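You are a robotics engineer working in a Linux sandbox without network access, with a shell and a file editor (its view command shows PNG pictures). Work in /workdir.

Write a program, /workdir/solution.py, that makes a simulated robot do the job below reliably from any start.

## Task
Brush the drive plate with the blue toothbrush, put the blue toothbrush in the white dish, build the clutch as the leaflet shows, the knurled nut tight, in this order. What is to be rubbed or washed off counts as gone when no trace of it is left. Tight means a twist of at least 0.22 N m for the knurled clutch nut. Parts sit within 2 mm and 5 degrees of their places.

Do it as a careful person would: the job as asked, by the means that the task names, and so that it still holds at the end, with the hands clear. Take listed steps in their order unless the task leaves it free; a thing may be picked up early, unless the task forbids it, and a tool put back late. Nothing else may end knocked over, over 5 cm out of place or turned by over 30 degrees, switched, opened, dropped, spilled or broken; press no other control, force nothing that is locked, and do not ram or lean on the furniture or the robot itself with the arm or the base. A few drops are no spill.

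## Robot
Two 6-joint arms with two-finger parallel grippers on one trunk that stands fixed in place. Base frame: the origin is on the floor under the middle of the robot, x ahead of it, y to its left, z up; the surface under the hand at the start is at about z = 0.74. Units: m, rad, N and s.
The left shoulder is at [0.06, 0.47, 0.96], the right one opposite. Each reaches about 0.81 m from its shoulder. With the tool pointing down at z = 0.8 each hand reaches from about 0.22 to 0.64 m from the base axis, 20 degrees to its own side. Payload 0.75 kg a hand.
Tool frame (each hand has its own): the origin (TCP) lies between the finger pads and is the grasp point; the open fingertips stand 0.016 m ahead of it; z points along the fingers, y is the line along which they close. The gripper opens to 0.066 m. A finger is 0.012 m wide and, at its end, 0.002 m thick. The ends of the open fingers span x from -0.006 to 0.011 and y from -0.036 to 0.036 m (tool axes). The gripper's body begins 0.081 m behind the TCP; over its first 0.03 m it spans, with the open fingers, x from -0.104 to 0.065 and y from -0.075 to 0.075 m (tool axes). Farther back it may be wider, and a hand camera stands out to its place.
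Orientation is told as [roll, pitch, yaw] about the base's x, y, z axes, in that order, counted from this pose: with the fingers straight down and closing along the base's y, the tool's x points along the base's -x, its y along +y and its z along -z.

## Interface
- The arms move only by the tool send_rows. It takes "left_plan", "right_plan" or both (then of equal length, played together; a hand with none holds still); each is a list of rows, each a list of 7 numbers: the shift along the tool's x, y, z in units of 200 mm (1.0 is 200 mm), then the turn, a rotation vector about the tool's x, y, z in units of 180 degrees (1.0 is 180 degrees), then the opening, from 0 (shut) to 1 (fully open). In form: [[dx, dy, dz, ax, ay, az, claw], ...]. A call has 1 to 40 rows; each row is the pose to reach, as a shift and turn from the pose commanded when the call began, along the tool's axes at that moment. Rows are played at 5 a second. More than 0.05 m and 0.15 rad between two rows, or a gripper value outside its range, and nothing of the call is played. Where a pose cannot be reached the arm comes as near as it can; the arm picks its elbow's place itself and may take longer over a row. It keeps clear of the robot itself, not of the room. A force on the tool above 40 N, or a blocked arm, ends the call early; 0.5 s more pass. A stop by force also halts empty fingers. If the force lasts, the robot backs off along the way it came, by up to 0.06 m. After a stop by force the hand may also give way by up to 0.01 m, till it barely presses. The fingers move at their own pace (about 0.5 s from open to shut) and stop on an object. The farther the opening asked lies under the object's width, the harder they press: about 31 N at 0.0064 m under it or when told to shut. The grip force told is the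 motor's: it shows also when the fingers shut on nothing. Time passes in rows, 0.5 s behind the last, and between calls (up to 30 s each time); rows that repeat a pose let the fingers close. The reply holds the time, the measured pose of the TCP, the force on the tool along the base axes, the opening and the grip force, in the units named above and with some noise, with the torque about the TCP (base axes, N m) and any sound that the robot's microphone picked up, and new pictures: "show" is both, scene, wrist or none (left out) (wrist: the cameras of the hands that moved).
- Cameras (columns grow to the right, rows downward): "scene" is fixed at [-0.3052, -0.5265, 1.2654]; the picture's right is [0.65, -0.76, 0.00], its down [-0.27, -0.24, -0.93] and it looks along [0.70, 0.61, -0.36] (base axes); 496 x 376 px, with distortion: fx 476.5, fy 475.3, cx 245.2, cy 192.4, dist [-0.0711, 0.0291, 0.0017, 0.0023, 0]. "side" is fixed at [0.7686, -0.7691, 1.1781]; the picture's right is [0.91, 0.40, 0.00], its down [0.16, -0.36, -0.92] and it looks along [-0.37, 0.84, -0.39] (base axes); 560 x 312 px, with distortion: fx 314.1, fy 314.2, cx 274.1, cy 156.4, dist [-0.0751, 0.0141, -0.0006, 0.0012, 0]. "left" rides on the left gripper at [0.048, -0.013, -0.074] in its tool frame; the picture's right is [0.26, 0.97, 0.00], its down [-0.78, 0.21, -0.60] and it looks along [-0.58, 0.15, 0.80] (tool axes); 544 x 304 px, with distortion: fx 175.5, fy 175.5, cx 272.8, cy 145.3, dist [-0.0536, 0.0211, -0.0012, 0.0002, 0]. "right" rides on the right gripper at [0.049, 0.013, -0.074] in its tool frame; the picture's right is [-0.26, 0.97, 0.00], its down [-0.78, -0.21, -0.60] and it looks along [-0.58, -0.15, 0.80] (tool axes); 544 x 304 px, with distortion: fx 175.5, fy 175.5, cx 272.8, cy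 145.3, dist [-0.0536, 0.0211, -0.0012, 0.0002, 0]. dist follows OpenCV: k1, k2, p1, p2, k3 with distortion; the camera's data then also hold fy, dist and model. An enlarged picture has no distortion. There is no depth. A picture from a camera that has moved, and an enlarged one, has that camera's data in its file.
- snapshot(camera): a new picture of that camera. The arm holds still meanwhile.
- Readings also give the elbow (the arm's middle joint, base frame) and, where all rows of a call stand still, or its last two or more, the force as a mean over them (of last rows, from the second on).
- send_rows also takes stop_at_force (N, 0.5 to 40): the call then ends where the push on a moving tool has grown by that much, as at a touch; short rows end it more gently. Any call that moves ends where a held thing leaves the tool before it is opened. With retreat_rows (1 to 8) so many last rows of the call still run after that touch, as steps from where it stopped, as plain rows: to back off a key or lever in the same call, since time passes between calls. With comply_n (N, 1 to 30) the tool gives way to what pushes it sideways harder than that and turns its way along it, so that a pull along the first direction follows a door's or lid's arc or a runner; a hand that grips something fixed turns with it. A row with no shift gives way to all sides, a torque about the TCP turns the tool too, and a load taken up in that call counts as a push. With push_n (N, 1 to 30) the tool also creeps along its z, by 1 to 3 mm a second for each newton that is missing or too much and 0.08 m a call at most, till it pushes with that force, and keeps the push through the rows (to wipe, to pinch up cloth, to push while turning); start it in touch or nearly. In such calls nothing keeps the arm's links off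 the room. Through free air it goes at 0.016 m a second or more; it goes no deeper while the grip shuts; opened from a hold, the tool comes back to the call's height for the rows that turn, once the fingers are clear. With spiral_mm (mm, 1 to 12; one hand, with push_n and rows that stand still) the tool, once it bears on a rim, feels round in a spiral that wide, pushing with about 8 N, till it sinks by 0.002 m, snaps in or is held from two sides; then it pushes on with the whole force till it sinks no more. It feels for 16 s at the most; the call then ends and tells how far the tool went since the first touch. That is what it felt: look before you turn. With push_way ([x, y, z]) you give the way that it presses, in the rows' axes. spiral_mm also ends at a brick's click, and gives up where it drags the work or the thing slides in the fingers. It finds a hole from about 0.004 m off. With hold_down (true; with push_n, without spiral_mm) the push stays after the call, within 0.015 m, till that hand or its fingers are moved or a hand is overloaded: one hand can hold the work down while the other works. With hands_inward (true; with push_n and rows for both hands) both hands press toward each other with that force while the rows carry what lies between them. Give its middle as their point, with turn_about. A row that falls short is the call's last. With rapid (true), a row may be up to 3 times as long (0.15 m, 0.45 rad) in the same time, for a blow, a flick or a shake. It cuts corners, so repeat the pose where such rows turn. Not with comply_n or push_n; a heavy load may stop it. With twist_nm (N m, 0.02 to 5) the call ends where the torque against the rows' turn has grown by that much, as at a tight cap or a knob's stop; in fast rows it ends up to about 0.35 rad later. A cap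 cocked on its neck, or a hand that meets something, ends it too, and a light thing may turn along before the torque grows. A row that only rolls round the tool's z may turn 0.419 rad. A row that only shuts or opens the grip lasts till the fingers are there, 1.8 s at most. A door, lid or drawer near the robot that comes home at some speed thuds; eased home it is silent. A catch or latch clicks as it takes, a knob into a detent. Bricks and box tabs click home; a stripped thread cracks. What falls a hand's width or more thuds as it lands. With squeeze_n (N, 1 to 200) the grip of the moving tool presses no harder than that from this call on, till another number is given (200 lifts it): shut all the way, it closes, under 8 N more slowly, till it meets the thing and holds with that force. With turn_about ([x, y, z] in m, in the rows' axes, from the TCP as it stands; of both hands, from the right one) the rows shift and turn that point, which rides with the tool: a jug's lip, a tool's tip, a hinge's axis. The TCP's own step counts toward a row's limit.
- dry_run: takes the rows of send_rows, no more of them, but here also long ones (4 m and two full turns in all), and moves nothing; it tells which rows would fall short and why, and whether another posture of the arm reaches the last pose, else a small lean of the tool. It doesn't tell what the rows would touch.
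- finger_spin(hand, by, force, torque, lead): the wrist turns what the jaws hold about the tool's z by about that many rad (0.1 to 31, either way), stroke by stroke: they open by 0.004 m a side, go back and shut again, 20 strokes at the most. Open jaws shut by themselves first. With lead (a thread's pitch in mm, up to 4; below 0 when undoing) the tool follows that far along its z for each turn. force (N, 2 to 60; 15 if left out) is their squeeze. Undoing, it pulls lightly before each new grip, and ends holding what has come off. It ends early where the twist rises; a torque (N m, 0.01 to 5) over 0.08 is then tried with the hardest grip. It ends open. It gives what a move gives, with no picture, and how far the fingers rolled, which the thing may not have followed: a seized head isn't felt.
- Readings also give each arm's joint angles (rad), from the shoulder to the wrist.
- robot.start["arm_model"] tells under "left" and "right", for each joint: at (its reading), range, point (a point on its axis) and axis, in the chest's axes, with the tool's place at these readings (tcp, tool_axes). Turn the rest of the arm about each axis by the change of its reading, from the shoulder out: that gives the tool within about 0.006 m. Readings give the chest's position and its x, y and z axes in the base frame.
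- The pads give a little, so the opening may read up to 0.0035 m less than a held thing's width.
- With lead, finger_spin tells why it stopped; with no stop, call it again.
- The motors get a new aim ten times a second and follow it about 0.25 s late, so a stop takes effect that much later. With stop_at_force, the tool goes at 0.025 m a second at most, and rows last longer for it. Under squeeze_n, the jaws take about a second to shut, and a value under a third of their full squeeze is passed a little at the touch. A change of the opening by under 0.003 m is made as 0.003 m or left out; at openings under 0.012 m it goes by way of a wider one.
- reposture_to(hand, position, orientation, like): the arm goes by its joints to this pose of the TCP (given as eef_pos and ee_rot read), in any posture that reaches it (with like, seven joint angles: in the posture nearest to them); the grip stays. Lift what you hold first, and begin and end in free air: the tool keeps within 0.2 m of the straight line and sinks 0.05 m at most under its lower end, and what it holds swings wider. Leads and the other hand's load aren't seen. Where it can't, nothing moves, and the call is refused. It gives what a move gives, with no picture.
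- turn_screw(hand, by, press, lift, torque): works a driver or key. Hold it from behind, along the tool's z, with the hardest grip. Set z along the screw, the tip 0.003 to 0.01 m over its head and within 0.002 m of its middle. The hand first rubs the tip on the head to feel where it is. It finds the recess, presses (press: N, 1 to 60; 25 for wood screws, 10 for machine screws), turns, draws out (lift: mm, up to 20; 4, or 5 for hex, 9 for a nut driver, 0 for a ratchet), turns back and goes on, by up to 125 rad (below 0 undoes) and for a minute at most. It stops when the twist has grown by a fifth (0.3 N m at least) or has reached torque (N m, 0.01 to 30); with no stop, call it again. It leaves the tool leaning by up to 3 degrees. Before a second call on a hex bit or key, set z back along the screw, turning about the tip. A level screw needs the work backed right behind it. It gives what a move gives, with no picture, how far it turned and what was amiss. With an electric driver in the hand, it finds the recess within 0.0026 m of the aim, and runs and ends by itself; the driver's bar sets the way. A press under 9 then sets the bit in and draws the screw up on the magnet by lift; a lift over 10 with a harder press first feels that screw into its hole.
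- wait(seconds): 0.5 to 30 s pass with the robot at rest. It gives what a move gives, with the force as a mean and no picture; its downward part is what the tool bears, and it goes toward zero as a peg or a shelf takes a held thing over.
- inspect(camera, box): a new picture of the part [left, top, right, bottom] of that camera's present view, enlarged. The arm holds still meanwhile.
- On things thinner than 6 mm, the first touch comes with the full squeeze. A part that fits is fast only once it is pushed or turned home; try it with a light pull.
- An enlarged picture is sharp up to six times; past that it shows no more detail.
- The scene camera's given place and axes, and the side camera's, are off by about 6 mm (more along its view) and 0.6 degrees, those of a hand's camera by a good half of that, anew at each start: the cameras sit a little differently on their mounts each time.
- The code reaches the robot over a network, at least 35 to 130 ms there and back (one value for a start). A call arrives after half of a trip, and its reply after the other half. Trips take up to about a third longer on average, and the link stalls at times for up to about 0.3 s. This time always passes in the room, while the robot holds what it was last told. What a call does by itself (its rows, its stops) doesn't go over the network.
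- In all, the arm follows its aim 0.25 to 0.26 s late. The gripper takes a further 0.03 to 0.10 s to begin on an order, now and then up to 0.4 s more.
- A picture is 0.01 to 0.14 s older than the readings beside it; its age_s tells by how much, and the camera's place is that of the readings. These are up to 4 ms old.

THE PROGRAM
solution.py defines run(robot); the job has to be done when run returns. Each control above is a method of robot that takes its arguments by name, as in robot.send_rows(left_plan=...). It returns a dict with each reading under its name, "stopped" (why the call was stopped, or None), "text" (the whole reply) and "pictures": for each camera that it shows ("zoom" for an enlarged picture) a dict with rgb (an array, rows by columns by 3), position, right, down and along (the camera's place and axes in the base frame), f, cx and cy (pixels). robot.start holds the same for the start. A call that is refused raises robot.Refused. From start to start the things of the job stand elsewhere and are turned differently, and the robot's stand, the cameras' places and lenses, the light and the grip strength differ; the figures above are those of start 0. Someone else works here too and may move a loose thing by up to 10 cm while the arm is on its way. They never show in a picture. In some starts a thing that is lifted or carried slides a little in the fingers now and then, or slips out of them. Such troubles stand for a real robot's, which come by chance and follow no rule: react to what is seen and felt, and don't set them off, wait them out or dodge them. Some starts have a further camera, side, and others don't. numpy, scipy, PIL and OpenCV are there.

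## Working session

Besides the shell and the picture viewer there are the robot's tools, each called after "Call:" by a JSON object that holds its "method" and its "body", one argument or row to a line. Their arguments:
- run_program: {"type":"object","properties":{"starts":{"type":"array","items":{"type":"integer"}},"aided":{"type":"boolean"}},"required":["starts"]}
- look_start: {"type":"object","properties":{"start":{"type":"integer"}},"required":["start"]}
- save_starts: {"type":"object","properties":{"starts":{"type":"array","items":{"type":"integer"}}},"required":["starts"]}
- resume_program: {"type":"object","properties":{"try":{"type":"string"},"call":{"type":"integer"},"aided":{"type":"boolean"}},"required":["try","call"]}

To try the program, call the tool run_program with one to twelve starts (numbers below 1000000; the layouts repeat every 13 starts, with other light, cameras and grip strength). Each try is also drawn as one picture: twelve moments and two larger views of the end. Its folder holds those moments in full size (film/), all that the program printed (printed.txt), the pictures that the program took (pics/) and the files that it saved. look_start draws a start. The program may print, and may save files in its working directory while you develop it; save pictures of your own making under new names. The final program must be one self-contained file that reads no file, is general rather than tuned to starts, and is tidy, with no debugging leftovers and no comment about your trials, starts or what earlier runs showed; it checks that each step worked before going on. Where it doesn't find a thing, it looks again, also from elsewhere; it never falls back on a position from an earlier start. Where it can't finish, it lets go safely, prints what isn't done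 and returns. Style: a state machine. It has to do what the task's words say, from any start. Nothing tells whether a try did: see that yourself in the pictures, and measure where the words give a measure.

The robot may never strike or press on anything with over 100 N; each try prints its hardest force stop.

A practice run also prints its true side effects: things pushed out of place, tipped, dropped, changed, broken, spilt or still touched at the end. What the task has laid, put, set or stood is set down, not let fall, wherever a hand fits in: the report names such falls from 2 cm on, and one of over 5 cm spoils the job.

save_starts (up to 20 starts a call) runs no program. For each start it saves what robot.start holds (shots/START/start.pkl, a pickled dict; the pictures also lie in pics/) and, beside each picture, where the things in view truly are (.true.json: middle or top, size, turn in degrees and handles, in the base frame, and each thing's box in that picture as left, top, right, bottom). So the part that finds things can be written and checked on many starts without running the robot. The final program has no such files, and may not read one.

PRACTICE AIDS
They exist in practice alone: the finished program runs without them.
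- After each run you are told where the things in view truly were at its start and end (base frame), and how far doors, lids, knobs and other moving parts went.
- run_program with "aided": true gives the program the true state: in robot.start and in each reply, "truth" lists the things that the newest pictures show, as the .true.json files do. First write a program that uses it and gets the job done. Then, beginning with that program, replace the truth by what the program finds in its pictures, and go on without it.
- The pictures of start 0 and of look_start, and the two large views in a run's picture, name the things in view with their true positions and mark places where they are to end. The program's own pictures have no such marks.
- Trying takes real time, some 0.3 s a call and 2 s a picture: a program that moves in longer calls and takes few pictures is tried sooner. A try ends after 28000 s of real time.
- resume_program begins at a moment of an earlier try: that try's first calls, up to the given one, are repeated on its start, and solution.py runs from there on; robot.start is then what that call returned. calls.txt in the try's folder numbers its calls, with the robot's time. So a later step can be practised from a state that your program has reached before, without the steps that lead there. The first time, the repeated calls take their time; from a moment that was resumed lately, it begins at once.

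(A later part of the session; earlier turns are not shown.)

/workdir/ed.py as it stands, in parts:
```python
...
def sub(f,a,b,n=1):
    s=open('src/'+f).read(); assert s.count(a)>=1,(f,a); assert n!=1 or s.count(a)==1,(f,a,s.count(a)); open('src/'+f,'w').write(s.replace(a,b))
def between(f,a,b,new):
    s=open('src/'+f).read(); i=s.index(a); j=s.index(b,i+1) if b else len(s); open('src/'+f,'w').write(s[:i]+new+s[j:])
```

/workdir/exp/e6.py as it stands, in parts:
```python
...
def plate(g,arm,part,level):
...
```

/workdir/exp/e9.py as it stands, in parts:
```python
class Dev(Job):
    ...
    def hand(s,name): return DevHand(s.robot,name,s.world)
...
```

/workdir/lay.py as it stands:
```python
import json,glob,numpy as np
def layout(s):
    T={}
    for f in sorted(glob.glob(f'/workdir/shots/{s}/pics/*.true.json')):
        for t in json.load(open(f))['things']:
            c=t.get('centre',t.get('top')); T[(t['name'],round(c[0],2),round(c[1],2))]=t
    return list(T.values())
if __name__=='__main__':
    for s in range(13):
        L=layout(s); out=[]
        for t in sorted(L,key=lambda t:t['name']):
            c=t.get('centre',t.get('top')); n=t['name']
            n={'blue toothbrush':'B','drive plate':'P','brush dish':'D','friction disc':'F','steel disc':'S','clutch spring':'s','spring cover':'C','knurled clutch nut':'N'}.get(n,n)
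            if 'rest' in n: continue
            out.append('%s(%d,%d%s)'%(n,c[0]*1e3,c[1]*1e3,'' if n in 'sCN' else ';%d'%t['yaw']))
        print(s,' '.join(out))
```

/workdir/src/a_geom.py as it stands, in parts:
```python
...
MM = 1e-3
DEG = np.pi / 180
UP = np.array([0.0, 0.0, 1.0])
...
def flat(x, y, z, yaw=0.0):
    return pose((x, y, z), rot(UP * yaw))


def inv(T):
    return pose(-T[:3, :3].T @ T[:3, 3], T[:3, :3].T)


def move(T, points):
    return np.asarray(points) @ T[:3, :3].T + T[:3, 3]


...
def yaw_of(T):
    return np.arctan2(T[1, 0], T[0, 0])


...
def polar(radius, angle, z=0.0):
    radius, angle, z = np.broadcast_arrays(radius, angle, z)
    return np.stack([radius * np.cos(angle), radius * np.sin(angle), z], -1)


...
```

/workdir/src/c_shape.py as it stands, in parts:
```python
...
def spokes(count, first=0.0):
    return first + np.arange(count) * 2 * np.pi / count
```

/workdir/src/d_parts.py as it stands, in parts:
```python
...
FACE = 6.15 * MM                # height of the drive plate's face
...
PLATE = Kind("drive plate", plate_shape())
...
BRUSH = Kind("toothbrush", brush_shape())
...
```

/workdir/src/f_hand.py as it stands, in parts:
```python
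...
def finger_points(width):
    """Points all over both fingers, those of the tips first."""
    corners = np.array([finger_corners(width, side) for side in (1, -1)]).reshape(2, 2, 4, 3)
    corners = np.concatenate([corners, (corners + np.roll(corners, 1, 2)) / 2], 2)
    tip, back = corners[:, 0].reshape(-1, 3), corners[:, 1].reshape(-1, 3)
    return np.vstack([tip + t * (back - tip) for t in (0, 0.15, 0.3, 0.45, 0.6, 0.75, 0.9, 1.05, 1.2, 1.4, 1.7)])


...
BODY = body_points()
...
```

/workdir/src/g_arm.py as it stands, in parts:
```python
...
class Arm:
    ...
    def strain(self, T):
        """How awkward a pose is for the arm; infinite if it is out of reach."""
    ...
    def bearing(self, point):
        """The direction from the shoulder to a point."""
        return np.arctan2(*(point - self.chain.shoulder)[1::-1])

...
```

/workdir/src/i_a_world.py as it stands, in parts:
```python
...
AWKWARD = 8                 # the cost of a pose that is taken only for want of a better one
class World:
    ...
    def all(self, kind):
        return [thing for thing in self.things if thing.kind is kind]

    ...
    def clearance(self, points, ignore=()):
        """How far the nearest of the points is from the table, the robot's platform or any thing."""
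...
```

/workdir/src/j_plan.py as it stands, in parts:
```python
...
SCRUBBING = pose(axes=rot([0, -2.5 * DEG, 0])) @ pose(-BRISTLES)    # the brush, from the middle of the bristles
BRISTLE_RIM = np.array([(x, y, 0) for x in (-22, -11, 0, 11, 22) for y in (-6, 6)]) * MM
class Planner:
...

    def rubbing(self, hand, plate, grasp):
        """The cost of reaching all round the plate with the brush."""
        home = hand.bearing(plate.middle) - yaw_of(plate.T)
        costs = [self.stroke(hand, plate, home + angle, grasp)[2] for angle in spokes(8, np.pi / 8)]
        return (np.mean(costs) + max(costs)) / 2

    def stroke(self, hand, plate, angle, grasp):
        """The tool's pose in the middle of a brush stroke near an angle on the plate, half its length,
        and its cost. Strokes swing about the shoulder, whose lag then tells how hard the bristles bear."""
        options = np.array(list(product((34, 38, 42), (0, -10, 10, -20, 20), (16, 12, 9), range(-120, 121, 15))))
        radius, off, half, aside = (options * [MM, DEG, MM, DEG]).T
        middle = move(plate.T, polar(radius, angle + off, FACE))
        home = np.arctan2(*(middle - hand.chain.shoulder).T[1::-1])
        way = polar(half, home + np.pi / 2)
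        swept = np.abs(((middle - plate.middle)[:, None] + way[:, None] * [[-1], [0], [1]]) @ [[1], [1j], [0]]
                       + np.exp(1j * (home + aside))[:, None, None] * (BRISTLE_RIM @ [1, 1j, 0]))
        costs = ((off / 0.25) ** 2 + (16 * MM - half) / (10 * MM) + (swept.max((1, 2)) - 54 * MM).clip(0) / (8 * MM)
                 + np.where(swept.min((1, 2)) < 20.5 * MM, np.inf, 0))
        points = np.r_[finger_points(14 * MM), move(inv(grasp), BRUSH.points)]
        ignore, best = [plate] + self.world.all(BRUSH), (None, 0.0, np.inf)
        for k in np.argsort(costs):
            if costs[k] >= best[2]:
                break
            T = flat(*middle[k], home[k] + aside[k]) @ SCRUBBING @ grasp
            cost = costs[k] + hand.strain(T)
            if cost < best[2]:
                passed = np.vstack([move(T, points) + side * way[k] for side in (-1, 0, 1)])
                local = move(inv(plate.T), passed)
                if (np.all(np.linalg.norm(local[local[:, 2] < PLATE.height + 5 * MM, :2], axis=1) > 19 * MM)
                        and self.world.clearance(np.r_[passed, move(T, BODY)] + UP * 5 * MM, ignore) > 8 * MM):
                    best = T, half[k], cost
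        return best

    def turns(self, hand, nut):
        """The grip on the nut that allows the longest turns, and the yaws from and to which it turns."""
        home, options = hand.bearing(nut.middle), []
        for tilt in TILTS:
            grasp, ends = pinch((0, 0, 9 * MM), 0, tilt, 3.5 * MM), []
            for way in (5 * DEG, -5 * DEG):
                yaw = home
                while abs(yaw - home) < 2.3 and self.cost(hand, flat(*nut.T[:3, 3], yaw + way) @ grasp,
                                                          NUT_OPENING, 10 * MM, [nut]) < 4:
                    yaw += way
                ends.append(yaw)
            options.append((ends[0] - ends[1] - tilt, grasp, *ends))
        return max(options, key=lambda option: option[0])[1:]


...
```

```bash
cd /workdir; sed -n 260,460p src/m_job.py; cat exp/dev3.py; cat mk.py lib.py
```

```text
        height = HUB_TOP + 2 * MM if kind in DISCS else height
        return [jig @ flat(0, 0, height, yaw) for yaw in yaws], STUD_TOP + 8 * MM - height

    def build(self):
        if self.right.held:
            self.put_down(self.right)
        if self.left.held:
            return self.fit_part
        return self.check_seat if self.seating else self.take_part if self.cleared else self.clear_jig

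    def clear_jig(self):
        """Move away the parts that the growing clutch would shut in."""
        hand, jig = self.left, self.world.one(JIG)
        for part in self.world.all(NUT) + self.world.all(COVER) + self.world.all(SPRING):
            if (self.tries < 12 and not part.staged and length(part.middle - jig.middle) < 0.17
                    and self.planner.taking_later(hand, part) > AWKWARD / 2):
                self.shift(part, hand, lambda part: self.planner.taking_later(hand, part))
                return self.build
        self.cleared = True
        return self.begin(self.build)

    def take_part(self):
        """Take the next part, the farthest first. What the left hand cannot use as it lies is moved first."""
        hand, (places, rise) = self.left, self.places()
        part = max(self.loose(self.step[0]),
                   key=lambda part: (part.level is None) + length(part.middle - hand.chain.shoulder))
        limit = np.inf if part.staged else AWKWARD
        if self.planner.best(hand, part, places, rise)[2] < limit or part.kind is PLATE:
            part = self.find(hand, part)
        grip, _, cost = self.planner.best(hand, part, places, rise)
        if cost < limit:
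            self.take(hand, part, grip)
        else:
            self.shift(part, hand, lambda part: self.planner.best(hand, part, places, rise)[2])
        self.misfits = 0
        return self.build

    def fit_part(self):
        hand, (kind, height), (places, rise) = self.use(self.left), self.step, self.places()
        part, place = hand.held, self.planner.place_for(hand, places, rise)
        self.misfits += 1
        if place is None or self.misfits > 3:
            self.put_down(hand)
            part.known = False
            return self.build
        hand.travel(shifted(place, UP * rise) @ hand.grasp)
        hand.check_hold(2)
        fit = self.fit_disc if kind in DISCS else self.fit_spring if kind is SPRING else self.fit_on_shaft
        self.seating = part, fit(place, height)
        hand.release(hand.width + (6 if kind in DISCS else 9) * MM, 57 * MM if kind in DISCS else 38 * MM)
        return self.check_seat

    def line_up(self, base, place, rim):
        """Hold the part just over the rim that it has to pass, and see both from there.
        `place` gives the part's pose at a height, from the pose of its base."""
        hand = self.left
        hand.need(hand.poise(place(rim + 4 * MM) @ hand.grasp, inv(hand.grasp)[:3, 3]))
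        hand.check_hold(1)
        hand.sight(base, 0.7 * MM, 0.4 * DEG)
        hand.need(hand.poise(place(rim + 4 * MM) @ hand.grasp, inv(hand.grasp)[:3, 3]))

    def fit_disc(self, place, height):
        """The inner finger stops on the hub, so the disc goes on with its far side low and drops the rest."""
        hand, jig = self.left, self.world.one(JIG)
        yaw = yaw_of(inv(jig.T) @ place)

        def dipped(lift):
            tips = move(hand.grasp, finger_points(hand.width)[:16])
            near = unit(np.r_[tips.mean(0)[:2], 0])
            inner = (tips @ near).min()
            top = HUB_TOP + max(0.0, 0.6 * MM - tips[:, 2].min())
            dip = np.clip((top - height - 0.8 * MM) / (inner + 50 * MM), 0, 5 * DEG)
            tilted = pose(UP * (top - dip * inner + lift), rot(np.cross(near, UP) * dip))
            return jig.T @ flat(0, 0, 0, yaw) @ tilted

        hand.need(hand.slide(dipped(18 * MM) @ hand.grasp, 8 * MM))
        self.line_up(jig, dipped, 4 * MM)
        bias = np.zeros(3)
        for attempt in range(8):
            hand.need(hand.stroke(shifted(dipped(-0.5 * MM), bias) @ hand.grasp, 10 * MM))
            miss = hand.held_miss(dipped(0))
            hand.note("disc", miss, yaw_of(inv(dipped(0)) @ hand.tool @ inv(hand.grasp)), dipped(0))
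            if length(miss[:2]) < (0.5 + 0.05 * attempt) * MM and miss[2] < (1.2 + 0.1 * attempt) * MM:
                break
            bias[:2] -= 0.5 * miss[:2]
        return jig.T @ flat(0, 0, height, yaw)

    def fit_spring(self, place, height):
        hand, plate = self.left, self.world.one(PLATE)
        hole = (inv(plate.T) @ place)[:3, 3] * [1, 1, 0]

        def at(z):
            return flat(*move(plate.T, hole + UP * z), yaw_of(place))

        self.line_up(plate, at, FACE)
        if not hand.enter(at(FACE - 0.35 * MM), 4.5 * MM, 0.9 * MM):
            raise Mishap("the spring does not go into its hole")
        hand.settle(at(2 * MM))
        return at(3 * MM)

    def fit_on_shaft(self, place, height):
        hand, jig, kind = self.left, self.world.one(JIG), self.left.held.kind
        yaw, top = yaw_of(inv(jig.T) @ place), GATES[kind][0][0]

        def at(z, twist=0):
            return jig.T @ flat(0, 0, z, yaw + twist * DEG)

        hand.need(hand.slide(at(top + 10 * MM) @ hand.grasp, 6 * MM))
        self.line_up(jig, at, top)
        if not all(hand.enter(at(rim), 5.5 * MM, play) for rim, play in GATES[kind]):
            raise Mishap(f"the {kind.name} does not go onto the shaft")
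        twists = (0, 3, -3, 6, -6) if kind is PLATE else (0,)
        if not any(hand.settle(at(height, twist)) < 2.5 * MM for twist in twists):
            raise Mishap(f"the {kind.name} does not go home")
        return at(height)

    def sits(self, part, seat):
        """Whether a part is seen at its seat, from where the hand is or else from two more sides.
        If not, it is left at the pose in which it was seen last."""
        hand, seen = self.use(self.left), seat
        for side, doubt in ((None, 0.7 * MM), ((0, 0.1), 1 * MM), ((0.9, 0.4), 4 * MM)):
            part.T, part.level = seat, None
            if (not side or hand.view(part.middle, 0.12 + 0.8 * part.kind.radius, *side)) and hand.sight(
                    part, doubt, 3 * DEG):
                seen, off = part.T, inv(seat) @ part.T
                if length(off[:2, 3]) < 2 * MM and abs(off[2, 3]) + 0.5 * part.kind.radius * tilt_of(off) < 2.3 * MM:
                    return True
        part.T = seen
        return False

    def check_seat(self):
        part, seat = self.seating
        sits, self.seating = self.sits(part, seat), None
        if not sits:
            raise Mishap(f"the {part.kind.name} does not sit in its place")
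        part.T, part.level, part.fitted = flat(*part.T[:2, 3], seat[2, 3], yaw_of(part.T)), seat[2, 3], True
        if part.kind is NUT:
            return self.begin(self.tighten, "build the clutch")
        return self.begin(self.build)

    # -- tightening

    def tighten(self):
        """Turn the nut stroke by stroke, until it has twice in a row withstood the wrist."""
        hand, jig, nut = self.use(self.left), self.world.one(JIG), self.world.one(NUT)
        travel = 2 * np.pi * (NUT_ON - NUT_HOME) / PITCH

        def at(yaw, lift=0.0):
            height = max(NUT_HOME, NUT_ON - PITCH * (self.turned + first - yaw) / (2 * np.pi))
            return flat(*move(jig.T, UP * (height + lift)), yaw) @ grasp

        grasp, first, last = self.planner.turns(hand, nut)
        hand.claw = NUT_OPENING / OPENING
        hand.travel(at(first, 30 * MM))
        hand.sight(jig, 0.7 * MM, 0.4 * DEG)
        hand.need(hand.poise(at(first, 6 * MM)))
        stops = 0
        while stops < 2:
            if length(hand.miss(at(first, 0.5 * MM))) > 1.5 * MM:
                hand.need(hand.poise(at(first, 0.5 * MM), within=1.2 * MM))
            hand.ease()
            hand.grip(0)
            if abs(hand.width - 2 * NUT.radius + 1.5 * MM) > 3.5 * MM:
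                raise Mishap("the fingers missed the knurled nut")
            slow = stops > 0 or self.turned > travel + 1.5
            yaws = np.arange(first, max(last, first - 1) if slow else last, -0.03 if slow else -0.13)[1:]
            twist = 0.36 if slow and self.turned < travel + 4 else 0.26
            arrived = hand.send([hand.joints_for(at(yaw, -0.6 * MM)) for yaw in yaws], twist_nm=twist)
            hand.need(arrived or hand.says("the torque grew"))
            stroke = (first - yaw_of(hand.tool @ inv(grasp)) + 0.5) % (2 * np.pi) - 0.5
            hand.note("turn", stroke / DEG / 1e3, self.turned / DEG / 1e3, twist, hand.miss(at(first - stroke)), hand.torque)
            self.turned += max(0.0, stroke)
            stops = 0 if arrived or self.turned < travel - 2 else stops + 1
            hand.grip(NUT_OPENING, 3)
            if stops < 2:
                back = np.linspace(first - stroke, first + 0.03, 2 + int(abs(stroke) / 0.35))[1:]
                lift = PITCH * (first - back) / (2 * np.pi) * (self.turned < travel)
                hand.need(hand.send([hand.joints_for(at(yaw, z + 0.5 * MM)) for yaw, z in zip(back, lift)]
                                    + [hand.joints_for(at(first, 0.5 * MM))] * 2, rapid=True))
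            self.tries += 0.25
            if self.tries > self.PATIENCE:
                raise Mishap("the knurled nut does not come tight")
        hand.release(NUT_OPENING, 38 * MM)
        if not self.sits(nut, jig.T @ flat(0, 0, NUT_HOME)):
            self.turned = travel - 2 * np.pi * max(0.0, nut.T[2, 3] - jig.T[2, 3] - NUT_HOME) / PITCH
            raise Mishap("the knurled nut is not down on the cover")
        return self.begin(self.finish, "tighten the nut")


def run(robot):
    Job(robot).run()

import re, pickle, time, builtins, traceback, sys
np.set_printoptions(precision=2,suppress=True,linewidth=170)
_out=open('out.txt','w')
def print(*a,**k): builtins.print(*a,**k,file=_out,flush=True)
NAMES={FRICTION:'friction disc',STEEL:'steel disc',PLATE:'drive plate',COVER:'spring cover',NUT:'knurled clutch nut',SPRING:'clutch spring',BRUSH:'blue toothbrush',BRUSH_REST:'brush rest',DISH:'brush dish'}
def truth(reply,name):
    t=reply.get('truth',[]); t=t if isinstance(t,list) else t['things']
    return [x for x in t if x['name']==name]
def mm(T): return np.r_[T[:3,3]*1e3,rotvec(T)/DEG]
def desc(arm,T): return 't%2.0f h%4.0f s%.3f'%(tilt_of(T)/DEG,wrap(np.arctan2(-T[0,1],T[1,1])-arm.bearing(T[:3,3]))/DEG,arm.chain.stretch(inv(arm.base)@T))
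LOG=[]; MOVES=[]; BaseHand=Hand
class Spy:
    """keeps the truth of the last picture"""
    def __init__(s,r): s.r=r; s.start=r.start; s.last={}; s.Refused=r.Refused
    def inspect(s,**k): s.last=s.r.inspect(**k); return s.last
    def __getattr__(s,n): return getattr(s.r,n)
class Hand(BaseHand):
    def read(self,reply):
        super().read(reply)
        odd=[l for l in reply.get('text','').split('\n') if l and not re.fullmatch(r'stops so far: \d+(, the hardest at \d+ N)?',l) and not l.startswith(('time','left_','right_','chest','left joints','right joints'))]
        if odd and reply is not self.robot.start: print('   TEXT',' | '.join(odd)[:200])
    def send(s,route,learn=None,**o):
        lag=s.lag.copy(); ok=super().send(route,learn,**o); MOVES.append(dict(hand=s.name,route=np.array(route),q=s.q,side=s.side.copy(),lag=lag,learn=learn,ok=ok,held=s.held and s.held.kind.name,force=s.force,aim=s.aim,t=s.reply['time'],by=sys._getframe(2).f_code.co_name)); return ok
    def keep(s,tag,v,items=(),**more):
        im=v.rgb[:,:,::-1].copy()
        for sh,T,col in items:
            _,px,_,w,_=v.outline(sh,T)
            for u in px[w>0][::2]: cv2.circle(im,tuple(np.round(u*16).astype(int)),10,col,-1,cv2.LINE_AA,4)
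        cv2.imwrite('d%03d_%s.jpg'%(len(LOG),tag.replace(' ','')),im)
        LOG.append(dict(tag=tag,hand=s.name,rgb=v.rgb,f=v.f,c=v.centre,told=v.told,q=v.q,width=s.width,M=s.mount,cam=s.camera(v),Ts=[i[1] for i in items],free=np.packbits(v.free),truth=s.robot.last.get('truth'),**more))
    def true(s,kind,T):
        ts=truth(s.robot.last,NAMES.get(kind,'-')); c=move(T,UP*kind.height/2)
        if not ts: return ''
        t=min(ts,key=lambda t:length(np.array(t.get('centre',t.get('top')))-c)); p=np.array(t.get('centre',t.get('top')))
        return 'T(%d,%d,%d) d%s y%d/%d t%s'%(*np.round((p-UP*TABLE)*1e3),np.round((c-p)*1e3).astype(int),t['yaw'],round(yaw_of(T)/DEG),t.get('tilt'))
    def note(s,what,*a):
        if what in('sight','hold'):
            v,kind,fit,T,*w=a; s.keep(what+'_'+kind.name,v,[(kind.shape,fit.T,(0,255,255))],prior=T,by=sys._getframe(2).f_code.co_name,share=fit.share)
            print('  %d %s %s %.2f %d'%(len(LOG)-1,what,kind.name,fit.share,fit.count),np.round(mm(inv(T)@s.camera(v)@fit.T),1),'w%.1f wide %.2f'%(s.width*1e3,w[0].share) if what=='hold' else '',s.true(kind,s.camera(v)@fit.T))
        elif what=='disc': print('  disc',a[0]*1e3,'yaw %.1f dip %.1f'%(a[1]/DEG,tilt_of(a[2])/DEG),s.force)
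        elif what=='rub': print(' %.1f:%.1f/%.0f/%.0fN'%(a[0]*1e3,a[2]*1e3,a[1]*1e3,s.force[2]),end='')
        elif what=='mount': s.keep('mount',a[0],[(a[1],a[2].T,(0,255,255))]); print('  mount %.2f'%a[2].share,step_of(inv(s.told_mount)@inv(a[2].T))[:3]*1e3)
        elif what=='tint': print('  tint',' '.join('%3.0f'%(x*1e3) for x in a[0]))
        else: print('  '+what,*[np.round(np.array(x)*1e3,1) for x in a],s.force,'w%.1f'%(s.width*1e3))
    def take(s,thing,grip):
        print('  grip',s.name,desc(s,thing.T@grip.T),'w%.0f'%(grip.width*1e3),'flush'*grip.flush); super().take(thing,grip)
class Dev(Job):
    def note(s,trouble):
        if not isinstance(trouble,Mishap): print(traceback.format_exc())
    def scan(s,hand,*a,**k):
        shots=super().scan(hand,*a,**k)
        for _,v in shots: hand.keep('survey',v)
        return shots
    def take_stock(s,shots):
        r=super().take_stock(shots); print('  stock',r,' '.join('%s(%d,%d)'%(t.kind.name[:6],*(t.T[:2,3]*1e3)) for t in s.world.things)); return r
def _traced(name):
    f=getattr(Job,name)
    def g(s,*a):
        print('\n=='[name not in('rub','inspect_plate'):],name,'t=%.0f'%max(h.reply['time'] for h in s.hands),'cpu %.0f'%time.process_time(),s.step[0].name if name in('take_part','fit_part') else ''); return f(s,*a)
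    setattr(Dev,name,g)
for _n in 'clear_jig recover give_up finish calibrate_left calibrate_right survey take_brush stage_plate rub inspect_plate stow take_part fit_part check_seat tighten shift search put_down'.split(): _traced(_n)
_best=Planner.best
def _b(s,*a):
    r=_best(s,*a)
    if sys._getframe(1).f_code.co_name=='take_part': print('  cost %.1f'%r[2],end='')
    return r
Planner.best=_b
_stroke,_turns,_place=Planner.stroke,Planner.turns,Planner.place_for
def _s(s,hand,plate,angle,grasp):
    T,half,cost=_stroke(s,hand,plate,angle,grasp)
    if T is not None and sys._getframe(1).f_code.co_name=='rub': B=inv(plate.T)@T@inv(grasp); p=move(B,BRISTLES); a=np.arctan2(p[1],p[0]); print('  stroke want %.0f at %.0f r%.0f skew %.0f half %.0f rubcost %.1f'%(wrap(angle)/DEG,a/DEG,length(p[:2])*1e3,wrap(yaw_of(B)-a-np.pi/2,np.pi)/DEG,half*1e3,cost),desc(hand,T))
    return T,half,cost
def _t(s,hand,nut):
    g,a,b=_turns(s,hand,nut); print('  turns tilt %.0f range %.0f'%(tilt_of(g)/DEG,(a-b)/DEG)); return g,a,b
def _p(s,hand,places,rise):
    p=_place(s,hand,places,rise); print('  place',p is not None and desc(hand,p@hand.grasp)); return p
Planner.stroke,Planner.turns,Planner.place_for=_s,_t,_p
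def run(robot):
    j=Dev(Spy(robot))
    try: j.run()
    except BaseException: print(traceback.format_exc())
    finally: pickle.dump(dict(log=LOG,moves=MOVES,errors={a.name:a.errors for a in j.hands},start=robot.start),open('log.pkl','wb'))
"""mk.py exp/x.py : solution.py = src modules + that file"""
import sys,glob
mods=sorted(glob.glob('/workdir/src/[a-z]_*.py'))
open('/workdir/solution.py','w').write(''.join(open(f).read() for f in mods+sys.argv[1:]))
import glob,os
for _f in sorted(glob.glob('/workdir/src/[a-z]_*.py')): exec(compile(open(_f).read(),_f,'exec'),globals())
```

```bash
cd /workdir; cat w1.py; cat mock.py; cat mockall.sh; cat lg.sh; cat ed.py; nproc
```

```text
"""worlds from the truth, for planner studies"""
from lib import *
import pickle,mock,sys,time
np.set_printoptions(precision=1,suppress=True,linewidth=190)
NAMES={FRICTION:'friction disc',STEEL:'steel disc',PLATE:'drive plate',COVER:'spring cover',NUT:'knurled clutch nut',SPRING:'clutch spring',BRUSH:'blue toothbrush',DISH:'brush dish'}
def job(lay):
    m=mock.Mock(lay); j=Job(m); w=j.world; J=mock.JIGS[lay]
    w.add(Thing(JIG,flat(*J,TABLE))); w.add(Thing(LEAFLET,flat(J[0]+.19,J[1],TABLE)@pose(axes=rot([0,.436,0]))))
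    for kind,n in NAMES.items():
        for t in m.truth:
            if t['name']==n:
                c=t.get('centre',t.get('top')); z=TABLE+REST*(kind in DISCS); th=Thing(kind,flat(c[0],c[1],z,t['yaw']*DEG+(np.pi/2 if kind is DISH else 0)),z)
                if kind in DISCS: th.rest=Thing(DISC_REST,flat(c[0],c[1],TABLE,t['yaw']*DEG))
                w.add(th)
    w.ground=np.vstack([t.points[:,:2] for t in w.things if t.kind is not LEAFLET])
    w.add(Thing(BRUSH_REST,w.one(BRUSH).T@UNDER_BRUSH)); return j
def draw(j,extra=()):
    im=np.full((420,520,3),255,np.uint8); P=lambda p:np.round(np.c_[(0.3-p[:,1])*650,(0.78-p[:,0])*650]).astype(np.int32)
    for t in j.world.things: cv2.polylines(im,[cv2.convexHull(P(t.points))],True,(0,0,0))
    cv2.polylines(im,[P(np.array([[.18,-.6],[.18,.6]]))],False,(0,0,255)); cv2.polylines(im,[cv2.convexHull(P(j.world.ground))],True,(200,200,200))
    for p in extra: cv2.polylines(im,[cv2.convexHull(P(p))],True,(255,0,0))
    return im
if __name__=='__main__':
  ims=[]
  for lay in range(13):
    j=job(lay); h=j.right; pl=j.world.one(PLATE); home=h.bearing(pl.middle)-yaw_of(pl.T); print(lay,'dist %.3f'%length((pl.middle-h.chain.shoulder)[:2]))
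    for g in grips_for(j.world.one(BRUSH))[::2]:
        R=[j.planner.stroke(h,pl,home+a,g.T) for a in spokes(8,np.pi/8)]; print('  ',round(tilt_of(g.T)/DEG),np.array([r[2] for r in R]))
    ims.append(draw(j,[move(r[0]@inv(g.T),BRUSH.points) for r in R if r[0] is not None]))
  cv2.imwrite('v/a.png',np.vstack([np.hstack(ims[k:k+4]) for k in (0,4,8)]))
"""kinematic stand-in (blank pictures, faked detection): python3 mock.py layout"""
import sys,pickle,json,os,copy,numpy as np,cv2
from scipy.spatial.transform import Rotation as Ro
FD=np.diag([-1.,1,-1])
JIGS={0:(.52,.22),1:(.62,.07),2:(.47,.17),3:(.57,.12),4:(.47,.17),5:(.52,.22),6:(.47,.12),7:(.52,.12),8:(.52,.12),9:(.52,.12),10:(.47,.12),11:(.52,.17),12:(.52,.22)}
class Refused(Exception): pass
def frames():
    f=sys._getframe()
    while f: yield f; f=f.f_back
class Mock:
    Refused=Refused
    def __init__(s,lay):
        s.start=pickle.load(open(f'/workdir/shots/{lay}/start.pkl','rb')); th={}
        for c in s.start['pictures']:
            for t in json.load(open(f'/workdir/shots/{lay}/pics/000_{c}.true.json'))['things']: th[(t['name'],str(t.get('centre')))]=t
        s.truth=list(th.values()); s.r={k:v for k,v in s.start.items() if k!='pictures'}; s.T={}; s.M={}; s.calls=0; s.pics=0
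        for h in('left','right'):
            T=np.eye(4); T[:3,3]=s.r[h+'_eef_pos']; T[:3,:3]=Ro.from_euler('xyz',s.r[h+'_ee_rot']).as_matrix()@FD; s.T[h]=T
            p=s.start['pictures'][h]; C=np.eye(4); C[:3,3]=p['position']; C[:3,:3]=np.c_[p['right'],p['down'],p['along']]; s.M[h]=np.linalg.inv(T)@C
    def reply(s,**k):
        for h,T in s.T.items(): s.r[h+'_eef_pos']=T[:3,3].copy(); s.r[h+'_ee_rot']=Ro.from_matrix(T[:3,:3]@FD).as_euler('xyz')
        s.calls+=1; s.r['time']+=.15; s.r['text']=''; s.r['stopped']=None; return dict(s.r,**k)
    def send_rows(s,left_plan=None,right_plan=None,**o):
        for h,plan in(('left',left_plan),('right',right_plan)):
            if plan is None: continue
            assert 1<=len(plan)<=40; last=np.eye(4)
            for row in plan:
                D=np.eye(4); D[:3,3]=np.array(row[:3])*.2; D[:3,:3]=Ro.from_rotvec(np.array(row[3:6])*np.pi).as_matrix(); d=np.linalg.inv(last)@D; last=D
                rv=Ro.from_matrix(d[:3,:3]).as_rotvec(); a=np.linalg.norm(rv); t=np.linalg.norm(d[:3,3]); k=3 if o.get('rapid') else 1
                if t>.05*k or not 0<=row[6]<=1 or (a>.15*k and not(a<.419 and np.linalg.norm(rv[:2])<1e-3 and t<1e-3)): raise Refused('row %.3f %s'%(t,rv))
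            s.T[h]=s.T[h]@last; s.r[h+'_width']=row[6]*.066 if row[6]>0 else s.closed(h); n=len(plan)
        s.r['time']+=.2*n+.5; r=s.reply()
        for f in frames():
            if f.f_code.co_name=='rub' and 'lag' in f.f_locals and f.f_locals['height']<0 and 'sides' in f.f_locals and f.f_locals['rubbed']<.55:
                a=-.007/.6; R=Ro.from_rotvec([0,0,a]).as_matrix(); c=np.array([.06,-.47,0]); r['right_eef_pos']=c+R@(r['right_eef_pos']-c); r['right_ee_rot']=Ro.from_matrix(R@s.T['right'][:3,:3]@FD).as_euler('xyz')
            if f.f_code.co_name=='tighten' and 'twist_nm' in o and f.f_locals['self'].turned>37: r['text']='the torque grew; commanded pose is now'
        return r
    def closed(s,h):
        for f in frames():
            if f.f_code.co_name=='take' and 'grip' in f.f_locals: s.__dict__[h]=f.f_locals['grip'].width
        return s.__dict__[h]
    def wait(s,seconds): s.r['time']+=seconds; return s.reply()
    def pic(s,cam,box=None):
        p=dict(s.start['pictures'][cam]); s.pics+=1
        if cam in s.T:
            C=s.T[cam]@s.M[cam]; p.update(position=C[:3,3],right=C[:3,0],down=C[:3,1],along=C[:3,2],rgb=np.full_like(p['rgb'],90))
        if box is not None:
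            z=p['rgb'].shape[1]/(box[2]-box[0]); p.update(f=p['f']*z,cx=(p['cx']-box[0])*z,cy=(p['cy']-box[1])*z)
        return p
    def snapshot(s,camera): return s.reply(pictures={camera:s.pic(camera)})
    def inspect(s,camera,box): return s.reply(pictures={'zoom':s.pic(camera,box)})
def fakes(G,m,lay):
    globals().update({k:v for k,v in G.items() if k not in('print','run','__name__')})
    def fake(view,shape,T,spread,others=()):
        f=Fit(T,.9,100,np.eye(6)*1e6); f.score=.5; return f
    class FakeChart:
        def __init__(s,*a): pass
        def things(s,kind,world):
            out=[]
            if kind is JIG: out=[Thing(JIG,flat(*JIGS[lay],TABLE))]
            if kind is LEAFLET: out=[Thing(LEAFLET,flat(JIGS[lay][0]+.19,JIGS[lay][1],TABLE)@pose(axes=rot([0,.436,0])))]
            for t in m.truth:
                if t['name']==NAMES.get(kind):
                    c=t.get('centre',t.get('top')); z=TABLE+REST*(kind in DISCS); th=Thing(kind,flat(c[0],c[1],z,t['yaw']*DEG+(np.pi/2 if kind is DISH else 0)),z); out.append(th)
                    if kind in DISCS: th.rest=Thing(DISC_REST,flat(c[0],c[1],TABLE,t['yaw']*DEG))
            if kind is SPRING: out+=[Thing(SPRING,flat(.3+.05*k,.6,TABLE)) for k in range(7-len(out))]
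            return [t for t in out if world.vacancy(kind,t.T[:2,3])>0]
    G['locate']=fake; G['Chart']=FakeChart; G['browning']=lambda v,T:np.zeros(16); G['refine']=lambda shape,T,*a,**k:fake(0,0,T,0); G['BaseHand'].learn_mount=lambda s,l:True; G['Hand'].keep=lambda *a,**k:None
    init=Arm.__init__
    def still(s,*a): init(s,*a); s.lag*=0
    Arm.__init__=still; Arm.learn=lambda s,t:None
if __name__=='__main__':
    lay=int(sys.argv[1]); src=open('/workdir/solution.py').read(); d=f'/tmp/mock/{lay}'; os.makedirs(d,exist_ok=True); os.chdir(d); G={}; exec(compile(src,'/workdir/solution.py','exec'),G)
    m=Mock(lay); fakes(G,m,lay); G['run'](m); print(lay,'time %.0f'%m.r['time'],'calls',m.calls,'pics',m.pics,open('out.txt').read().strip().split('\n')[-1])
python3 mk.py exp/dev3.py
for l in ${@:-0 1 2 3 4 5 6 7 8 9 10 11 12}; do echo $l; done | xargs -P 2 -I{} sh -c 'timeout 500 python3 mock.py {} > /tmp/mock_{}.log 2>&1'
for l in ${@:-0 1 2 3 4 5 6 7 8 9 10 11 12}; do tail -n 1 /tmp/mock_$l.log; grep -E 'turns|Trouble|== (shift|stage|put_down)' /tmp/mock/$l/out.txt | tr '\n' ';' | cut -c1-300; grep -oE 'cost [0-9.inf]+' /tmp/mock/$l/out.txt | awk '{printf "%s ",$2}'; echo; done
# lg.sh RUN_START [awk filter]
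cut -c1-${W:-170} runs/$1/out.txt | sed -E "s/ *TEXT stops so far: [0-9]+$//" | grep -v '^$' | sed -E 's/ +/ /g; s/\[ /[/g; s/\[0\. 0\. 0\.\] //g; s/-0\. /0 /g; s/([^0-9])0\./\1./g'
import re
def sub(f,a,b,n=1):
    s=open('src/'+f).read(); assert s.count(a)>=1,(f,a); assert n!=1 or s.count(a)==1,(f,a,s.count(a)); open('src/'+f,'w').write(s.replace(a,b))
def between(f,a,b,new):
    s=open('src/'+f).read(); i=s.index(a); j=s.index(b,i+1) if b else len(s); open('src/'+f,'w').write(s[:i]+new+s[j:])
2
```

```bash
cd /workdir; diff bak/src_ctx9/j_plan.py src/j_plan.py; ls runs; python3 lay.py 2>/dev/null | cut -c1-260 | head -60
```

```text
8c8
<     def __init__(self, T, width, gap, cost=0.0, flush=False):
---
>     def __init__(self, T, width, gap, cost=0.0, slack=1 * MM):
11c11,12
<         self.flush = flush          # the fingertips stand on what the part lies on
---
>         self.slack = slack          # by how much its height may be off
>         self.flush = False          # the fingertips stand on what the part lies on
26c27
< # For the round parts: width, room beside each finger, and the choices of the fingertips'
---
> # For the round parts: width, room beside each finger, slack, and the choices of the fingertips'
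28,29c29,30
< ROUND_GRIPS = {PLATE: (28.4, 9, [(18, 28, 0)]), COVER: (40, 9, [(5, 9, 0)]), NUT: (35, 9, [(3.5, 9, 0)]),
<                SPRING: (10.4, 8, [(11, 17, 0), (15, 19, 1)])}
---
> ROUND_GRIPS = {PLATE: (28.4, 9, 3, [(18, 28, 0)]), COVER: (40, 9, 1.5, [(5, 9, 0)]),
>                NUT: (35, 9, 1.5, [(3.5, 9, 0)]), SPRING: (10.4, 8, 1.8, [(11, 17, 0), (15, 19, 1)])}
38c39
<         return [Grip(pinch(BRUSH_HOLD, 0, tilt, 11 * MM), 12 * MM, 10 * MM) for tilt in TILTS[2:-1]]
---
>         return [Grip(pinch(BRUSH_HOLD, 0, tilt, 11 * MM), 12 * MM, 10 * MM, tilt ** 2, 1.3 * MM) for tilt in TILTS[:6]]
46,47c47,49
<     width, gap, holds = ROUND_GRIPS[kind]
<     return [Grip(pinch((0, 0, hold * MM), heading, tilt, low * MM), width * MM, gap * MM, cost + 2 * tilt ** 2)
---
>     width, gap, slack, holds = ROUND_GRIPS[kind]
>     return [Grip(pinch((0, 0, hold * MM), heading, tilt, low * MM), width * MM, gap * MM,
>                  cost + 2 * tilt ** 2, slack * MM)
59c61
<                 grip = Grip(pinch(middle, heading, tilt, -1.2 * MM), outer - inner, 6 * MM, 2 * tilt ** 2)
---
>                 grip = Grip(pinch(middle, heading, tilt, -1.2 * MM), outer - inner, 6 * MM, index % 2 + 2 * tilt ** 2)
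67,69c69,72
< BRUSH_HOLD = np.array([75, 0, 17.5]) * MM       # by its head, where it cannot pivot in the fingers
< BRUSH_TOE = np.array([87, 0, 4.5]) * MM
< SCRUBBING = pose(axes=rot([0, 12 * DEG, 0])) @ pose(-BRUSH_TOE)     # the brush, from its bristles' tip
---
> BRUSH_HOLD = np.array([67, 0, 17.5]) * MM       # over the bristles, so that they settle flat on the work
> BRISTLES = np.array([67, 0, 5.3]) * MM
> SCRUBBING = pose(axes=rot([0, -2.5 * DEG, 0])) @ pose(-BRISTLES)    # the brush, from the middle of the bristles
> BRISTLE_RIM = np.array([(x, y, 0) for x in (-22, -11, 0, 11, 22) for y in (-6, 6)]) * MM
138,155c141,160
<         face = flat(*move(plate.T, UP * FACE), hand.bearing(plate.middle))
<         return sum(hand.strain(face @ flat(*polar(42 * MM, angle), aside) @ SCRUBBING @ grasp)
<                    for angle, aside in ((0.4, -0.8), (-0.4, 0.8), (np.pi, 0.0)))
< 
<     def stroke(self, hand, plate, angle):
<         """The tool's pose in the middle of a brush stroke near an angle on the plate, and half its length.
<         Strokes swing about the shoulder, whose lag then tells how hard the bristles bear."""
<         points, options = np.r_[finger_points(hand.width), move(inv(hand.grasp), BRUSH.points)], []
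<         for radius, off, half, aside in product((38, 42, 46), (0, -9, 9, -18, 18), (20, 16, 13), range(-80, 81, 20)):
<             toe = move(plate.T, polar(radius * MM, angle + off * DEG, FACE))
<             home = hand.bearing(toe)
<             way = polar(half * MM, home + np.pi / 2)
<             T = flat(*toe, home + aside * DEG) @ SCRUBBING @ hand.grasp
<             if max(length((toe + side * 0.8 * way - plate.middle)[:2]) for side in (1, -1)) < 54 * MM:
<                 cost = abs(radius - 40) / 8 + (off / 10) ** 2 + (20 - half) / 5 + (aside / 60) ** 2 + hand.strain(T)
<                 options.append((cost, T, way))
<         for cost, T, way in sorted(options, key=lambda option: option[0]):
<             if cost == np.inf:
---
>         home = hand.bearing(plate.middle) - yaw_of(plate.T)
>         costs = [self.stroke(hand, plate, home + angle, grasp)[2] for angle in spokes(8, np.pi / 8)]
>         return (np.mean(costs) + max(costs)) / 2
> 
>     def stroke(self, hand, plate, angle, grasp):
>         """The tool's pose in the middle of a brush stroke near an angle on the plate, half its length,
>         and its cost. Strokes swing about the shoulder, whose lag then tells how hard the bristles bear."""
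>         options = np.array(list(product((34, 38, 42), (0, -10, 10, -20, 20), (16, 12, 9), range(-120, 121, 15))))
>         radius, off, half, aside = (options * [MM, DEG, MM, DEG]).T
>         middle = move(plate.T, polar(radius, angle + off, FACE))
>         home = np.arctan2(*(middle - hand.chain.shoulder).T[1::-1])
>         way = polar(half, home + np.pi / 2)
>         swept = np.abs(((middle - plate.middle)[:, None] + way[:, None] * [[-1], [0], [1]]) @ [[1], [1j], [0]]
>                        + np.exp(1j * (home + aside))[:, None, None] * (BRISTLE_RIM @ [1, 1j, 0]))
>         costs = ((off / 0.25) ** 2 + (16 * MM - half) / (10 * MM) + (swept.max((1, 2)) - 54 * MM).clip(0) / (8 * MM)
>                  + np.where(swept.min((1, 2)) < 20.5 * MM, np.inf, 0))
>         points = np.r_[finger_points(14 * MM), move(inv(grasp), BRUSH.points)]
>         ignore, best = [plate] + self.world.all(BRUSH), (None, 0.0, np.inf)
>         for k in np.argsort(costs):
>             if costs[k] >= best[2]:
157,163c162,170
<             swept = [shifted(T, share * way) for share in (-0.9, 0, 0.9)]
<             local = np.vstack([move(inv(plate.T) @ P, points) for P in swept])
<             hub = np.where(local[:, 2] < 10 * MM, 22 * MM, 18 * MM) * (local[:, 2] < PLATE.height + 5 * MM)
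<             if np.all(np.linalg.norm(local[:, :2], axis=1) >= hub) and all(
<                     self.world.clearance(move(P, hand.bulk()) + UP * 4 * MM, [plate]) > 6 * MM for P in swept):
<                 return T, length(way)
<         return None, 0.0
---
>             T = flat(*middle[k], home[k] + aside[k]) @ SCRUBBING @ grasp
>             cost = costs[k] + hand.strain(T)
>             if cost < best[2]:
>                 passed = np.vstack([move(T, points) + side * way[k] for side in (-1, 0, 1)])
>                 local = move(inv(plate.T), passed)
>                 if (np.all(np.linalg.norm(local[local[:, 2] < PLATE.height + 5 * MM, :2], axis=1) > 19 * MM)
>                         and self.world.clearance(np.r_[passed, move(T, BODY)] + UP * 5 * MM, ignore) > 8 * MM):
>                     best = T, half[k], cost
>         return best
002_start10
003_start10
004_start0
004_start1
004_start11
004_start12
004_start2
004_start3
004_start4
004_start5
004_start6
004_start7
004_start8
004_start9
005_start8
006_start2
007_start2
008_start10
008_start2
009_start2
010_start2
011_start2
012_start0
012_start10
012_start20
013_start2
014_start2
015_start2
016_start17
016_start2
017_start17
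018_start17
019_start17
019_start2
019_start31
020_start0
020_start10
020_start2
020_start7
021_start0
021_start10
021_start2
021_start7
022_start0
022_start10
022_start2
022_start7
023_start0
023_start10
023_start2
023_start7
024_start104
024_start105
024_start109
024_start111
0 B(425,-91;-1) D(516,-233;-61) s(588,644) s(304,544) s(342,492) s(517,97) s(529,368) s(641,242) s(585,112) P(376,10;92) F(624,383;-93) F(500,594;-87) N(382,213) C(434,395) S(602,32;-97)
1 B(496,-244;8) D(587,-354;-98) s(639,319) s(520,155) s(475,53) s(593,-34) s(451,93) s(409,363) s(529,0) P(462,-95;88) F(712,212;-92) F(658,427;-95) N(453,307) C(546,243) S(697,-146;-104)
2 B(462,-114;-8) D(495,-280;-87) s(316,533) s(382,440) s(549,113) s(286,372) s(434,360) s(380,307) s(359,647) P(371,3;-89) F(539,347;-101) F(556,535;-97) N(275,129) C(283,278) S(545,-8;-91)
3 B(435,-189;-3) D(545,-323;-106) s(546,233) s(427,371) s(546,371) s(494,241) P(454,-68;21) F(654,312;-79) F(682,483;-88) N(396,325) C(414,114) S(649,-62;-66) white dish(545,-323;-106)
4 B(382,-130;5) D(435,-240;-85) s(331,445) s(332,385) s(613,164) s(540,62) s(554,442) s(593,324) s(619,99) P(346,5;114) F(489,343;-109) F(534,527;-98) N(385,309) C(290,178) S(556,-21;-92)
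5 B(417,-87;-8) D(537,-224;-115) s(381,570) s(600,334) s(372,252) s(411,519) s(504,331) s(290,295) P(409,53;54) F(576,418;-83) F(565,552;-89) N(648,228) C(433,418) S(601,53;-61)
6 B(465,-189;17) D(481,-346;-78) s(355,419) s(571,395) s(367,595) s(607,345) s(401,343) s(361,107) s(604,126) P(339,-5;-13) F(508,296;-107) F(528,487;-106) N(323,326) C(333,221) S(525,-71;-101)
7 B(438,-199;-2) D(439,-312;-78) s(662,230) s(533,373) s(373,439) s(435,417) s(684,355) s(352,500) s(403,455) P(358,-50;122) F(583,262;-92) F(551,500;-71) N(636,151) C(432,319) S(556,-103;-84)
8 B(433,-212;7) D(492,-329;-84) s(279,95) s(321,332) s(327,399) s(653,209) s(318,135) s(419,440) s(409,356) P(406,-75;175) F(620,299;-79) F(537,466;-94) N(365,55) C(389,225) S(608,-97;-103)
9 B(438,-185;0) D(441,-329;-64) s(287,149) s(437,302) s(502,306) s(446,219) s(286,216) s(441,344) s(639,152) P(402,-64;71) F(579,283;-90) F(637,430;-89) N(366,304) C(369,177) S(587,-100;-97)
10 B(355,-188;-2) D(404,-291;-87) s(573,460) s(359,258) s(284,461) s(406,237) s(268,529) s(622,508) s(435,215) P(337,-42;-31) F(549,277;-75) F(456,501;-68) N(317,316) C(307,122) S(571,-51;-111)
11 B(413,-114;-2) D(495,-284;-112) s(463,261) s(323,357) s(484,411) s(564,420) s(492,331) s(487,530) s(475,295) P(414,16;-103) F(584,332;-92) F(594,521;-115) N(396,134) C(360,245) S(579,-46;-88)
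12 B(398,-86;-1) D(539,-235;-116) s(396,456) s(376,626) s(422,535) s(375,559) s(355,503) s(485,507) s(489,346) P(358,19;87) F(573,418;-86) F(579,571;-80) N(622,220) C(368,292) S(546,20;-73)
```

```bash
cd /workdir; cat > e1.py <<'EOF'
from ed import *
between('j_plan.py','    def rubbing(self','    def turns(self','''    def rubbing(self, hand, plate, grasp):
        """The cost of a brush stroke on each eighth of the plate's place, from the arm's far side on."""
        home = hand.bearing(plate.middle) - yaw_of(plate.T)
        return np.array([self.stroke(hand, plate, home + angle, grasp)[2] for angle in spokes(8, np.pi / 8)])

    def stroke(self, hand, plate, angle, grasp):
        """The tool's pose in the middle of a brush stroke near an angle on the plate, half its length,
        and its cost. Strokes swing about the shoulder, whose lag then tells how hard the bristles bear."""
        radius, off, half, aside = STROKES.T
        middle = move(plate.T, polar(radius, angle + off, FACE))
        home = np.arctan2(*(middle - hand.chain.shoulder).T[1::-1])
        way = polar(half, home + np.pi / 2)
        points = np.r_[finger_points(14 * MM), move(inv(grasp), BRUSH.points)]

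        def from_hub(points):
            """How far from the plate's axis points that ride with the bristles come, in each stroke."""
            passed = ((middle - plate.middle)[:, None] + way[:, None] * [[-1], [0], [1]]) @ [[1], [1j], [0]]
            return np.abs(passed + np.exp(1j * (home + aside))[:, None, None] * (points @ [1, 1j, 0]))

        riding, swept = move(SCRUBBING @ grasp, points), from_hub(BRISTLE_RIM)
        costs = (off / 0.3) ** 2 + (16 * MM - half) / (10 * MM) + (swept.max((1, 2)) - 54 * MM).clip(0) / (12 * MM)
        costs[swept.min((1, 2)) < 20.5 * MM] = np.inf
        costs[from_hub(riding[riding[:, 2] < PLATE.height]).min((1, 2)) < 18 * MM] = np.inf
        ignore, best = [plate] + self.world.all(BRUSH), (None, 0.0, AWKWARD)
        for k in np.argsort(costs):
            if costs[k] >= best[2]:
                break
            T = flat(*middle[k], home[k] + aside[k]) @ SCRUBBING @ grasp
            cost = costs[k] + hand.strain(T)
            if cost < best[2]:
                passed = np.vstack([move(T, points) + side * way[k] for side in (-1, 1)] + [move(T, BODY)])
                if self.world.clearance(passed + UP * 5 * MM, ignore) > 8 * MM:
                    best = T, half[k], cost
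        return best

''')
sub('j_plan.py','''for y in (-6, 6)]) * MM
''','''for y in (-6, 6)]) * MM
# The choices for a brush stroke: its radius on the plate, its angle off the wanted one, half its
# length, and the brush's turn from the arm's direction.
STROKES = np.array(list(product((34, 38, 42, 47, 52), (0, -12, 12, -24, 24), (16, 12, 9),
                                range(-135, 136, 15)))) * [MM, DEG, MM, DEG]
''')
EOF
python3 e1.py; sed -i 's/R=\[j.planner.stroke/t0=time.time(); R=[j.planner.stroke/; s/np.array(\[r\[2\] for r in R\]))/np.array([r[2] for r in R]),"%.1fs"%(time.time()-t0))/' w1.py; python3 w1.py
```

```text
0 dist 0.575
   0 [8.  2.9 2.  1.6 1.2 2.6 3.8 8. ] 0.1s
   18 [1.9 1.9 2.  1.6 0.9 2.7 3.2 3.7] 0.1s
   30 [1.7 2.5 3.4 2.1 1.1 3.2 3.2 4.4] 0.1s
1 dist 0.550
   0 [2.  2.2 2.  1.5 1.2 2.  2.6 2. ] 0.1s
   18 [1.4 2.  2.2 1.7 1.  2.2 2.9 1.7] 0.1s
   30 [1.6 2.5 3.2 2.  1.2 3.2 3.  1.9] 0.1s
2 dist 0.566
   0 [8.  2.6 2.  1.2 1.2 2.  3.  8. ] 0.1s
   18 [1.7 1.9 2.  0.9 0.9 2.  3.1 2.7] 0.1s
   30 [1.6 2.6 3.3 1.4 1.3 3.3 6.2 4.2] 0.2s
3 dist 0.563
   0 [8.  2.5 2.3 1.6 1.2 2.2 3.  8. ] 0.1s
   18 [1.6 1.9 2.5 1.6 0.9 2.3 2.5 1.6] 0.1s
   30 [1.6 2.5 3.5 2.  1.2 3.3 2.5 1.6] 0.1s
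4 dist 0.554
   0 [2.9 2.3 2.  1.6 1.8 2.2 2.8 4.5] 0.1s
   18 [1.9 2.3 2.1 1.9 1.7 2.1 2.7 1.5] 0.1s
   30 [2.2 8.  8.  2.4 2.  3.3 2.5 1.6] 0.3s
5 dist 0.629
   0 [8.  8.  4.9 2.4 1.5 4.3 8.  8. ] 0.1s
   18 [8.  2.3 2.1 1.6 0.8 2.1 8.  8. ] 0.1s
   30 [4.4 2.1 3.1 1.7 1.  2.8 2.7 8. ] 0.1s
6 dist 0.542
   0 [2.1 2.6 2.  1.2 1.8 2.  2.2 1.6] 0.1s
   18 [1.8 3.1 2.2 1.  1.7 2.2 2.  1.4] 0.1s
   30 [2.4 8.  3.4 1.2 2.  3.4 2.8 1.7] 0.2s
7 dist 0.515
   0 [1.2 2.2 2.  1.5 1.5 2.  2.6 1.3] 0.1s
   18 [1.5 2.6 2.5 1.7 1.7 2.5 2.9 1.5] 0.1s
   30 [1.8 3.5 2.8 2.  2.  3.5 3.1 1.8] 0.2s
8 dist 0.525
   0 [1.2 2.2 2.  1.7 1.2 2.  2.8 1.2] 0.1s
   18 [1.5 2.1 2.4 1.7 1.1 2.4 2.9 1.5] 0.1s
   30 [1.8 2.6 3.2 2.  1.3 3.2 3.  1.8] 0.1s
9 dist 0.531
   0 [1.2 2.2 2.  1.7 1.2 2.2 2.8 1.4] 0.1s
   18 [1.4 2.1 2.3 1.7 1.1 2.3 3.2 1.5] 0.1s
   30 [1.8 2.6 3.2 2.  1.3 3.2 3.1 1.8] 0.1s
10 dist 0.510
   0 [1.4 2.6 2.  1.7 1.7 2.2 2.7 1.2] 0.1s
   18 [1.6 3.3 2.6 1.7 1.7 2.6 2.7 1.4] 0.1s
   30 [1.9 8.  5.4 2.  2.  3.1 2.6 1.8] 0.3s
11 dist 0.601
   0 [8.  8.  2.6 1.6 1.2 2.3 8.  8. ] 0.1s
   18 [3.1 1.9 2.2 1.7 0.8 2.1 2.5 8. ] 0.1s
   30 [2.7 2.3 3.6 1.9 1.1 3.1 2.5 2.7] 0.1s
12 dist 0.573
   0 [8.  2.8 2.  1.6 1.5 2.6 3.7 8. ] 0.1s
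   18 [1.8 2.2 2.  1.6 1.6 2.7 2.9 1.9] 0.1s
   30 [1.7 3.4 4.5 2.2 2.1 3.2 3.1 1.7] 0.2s
```

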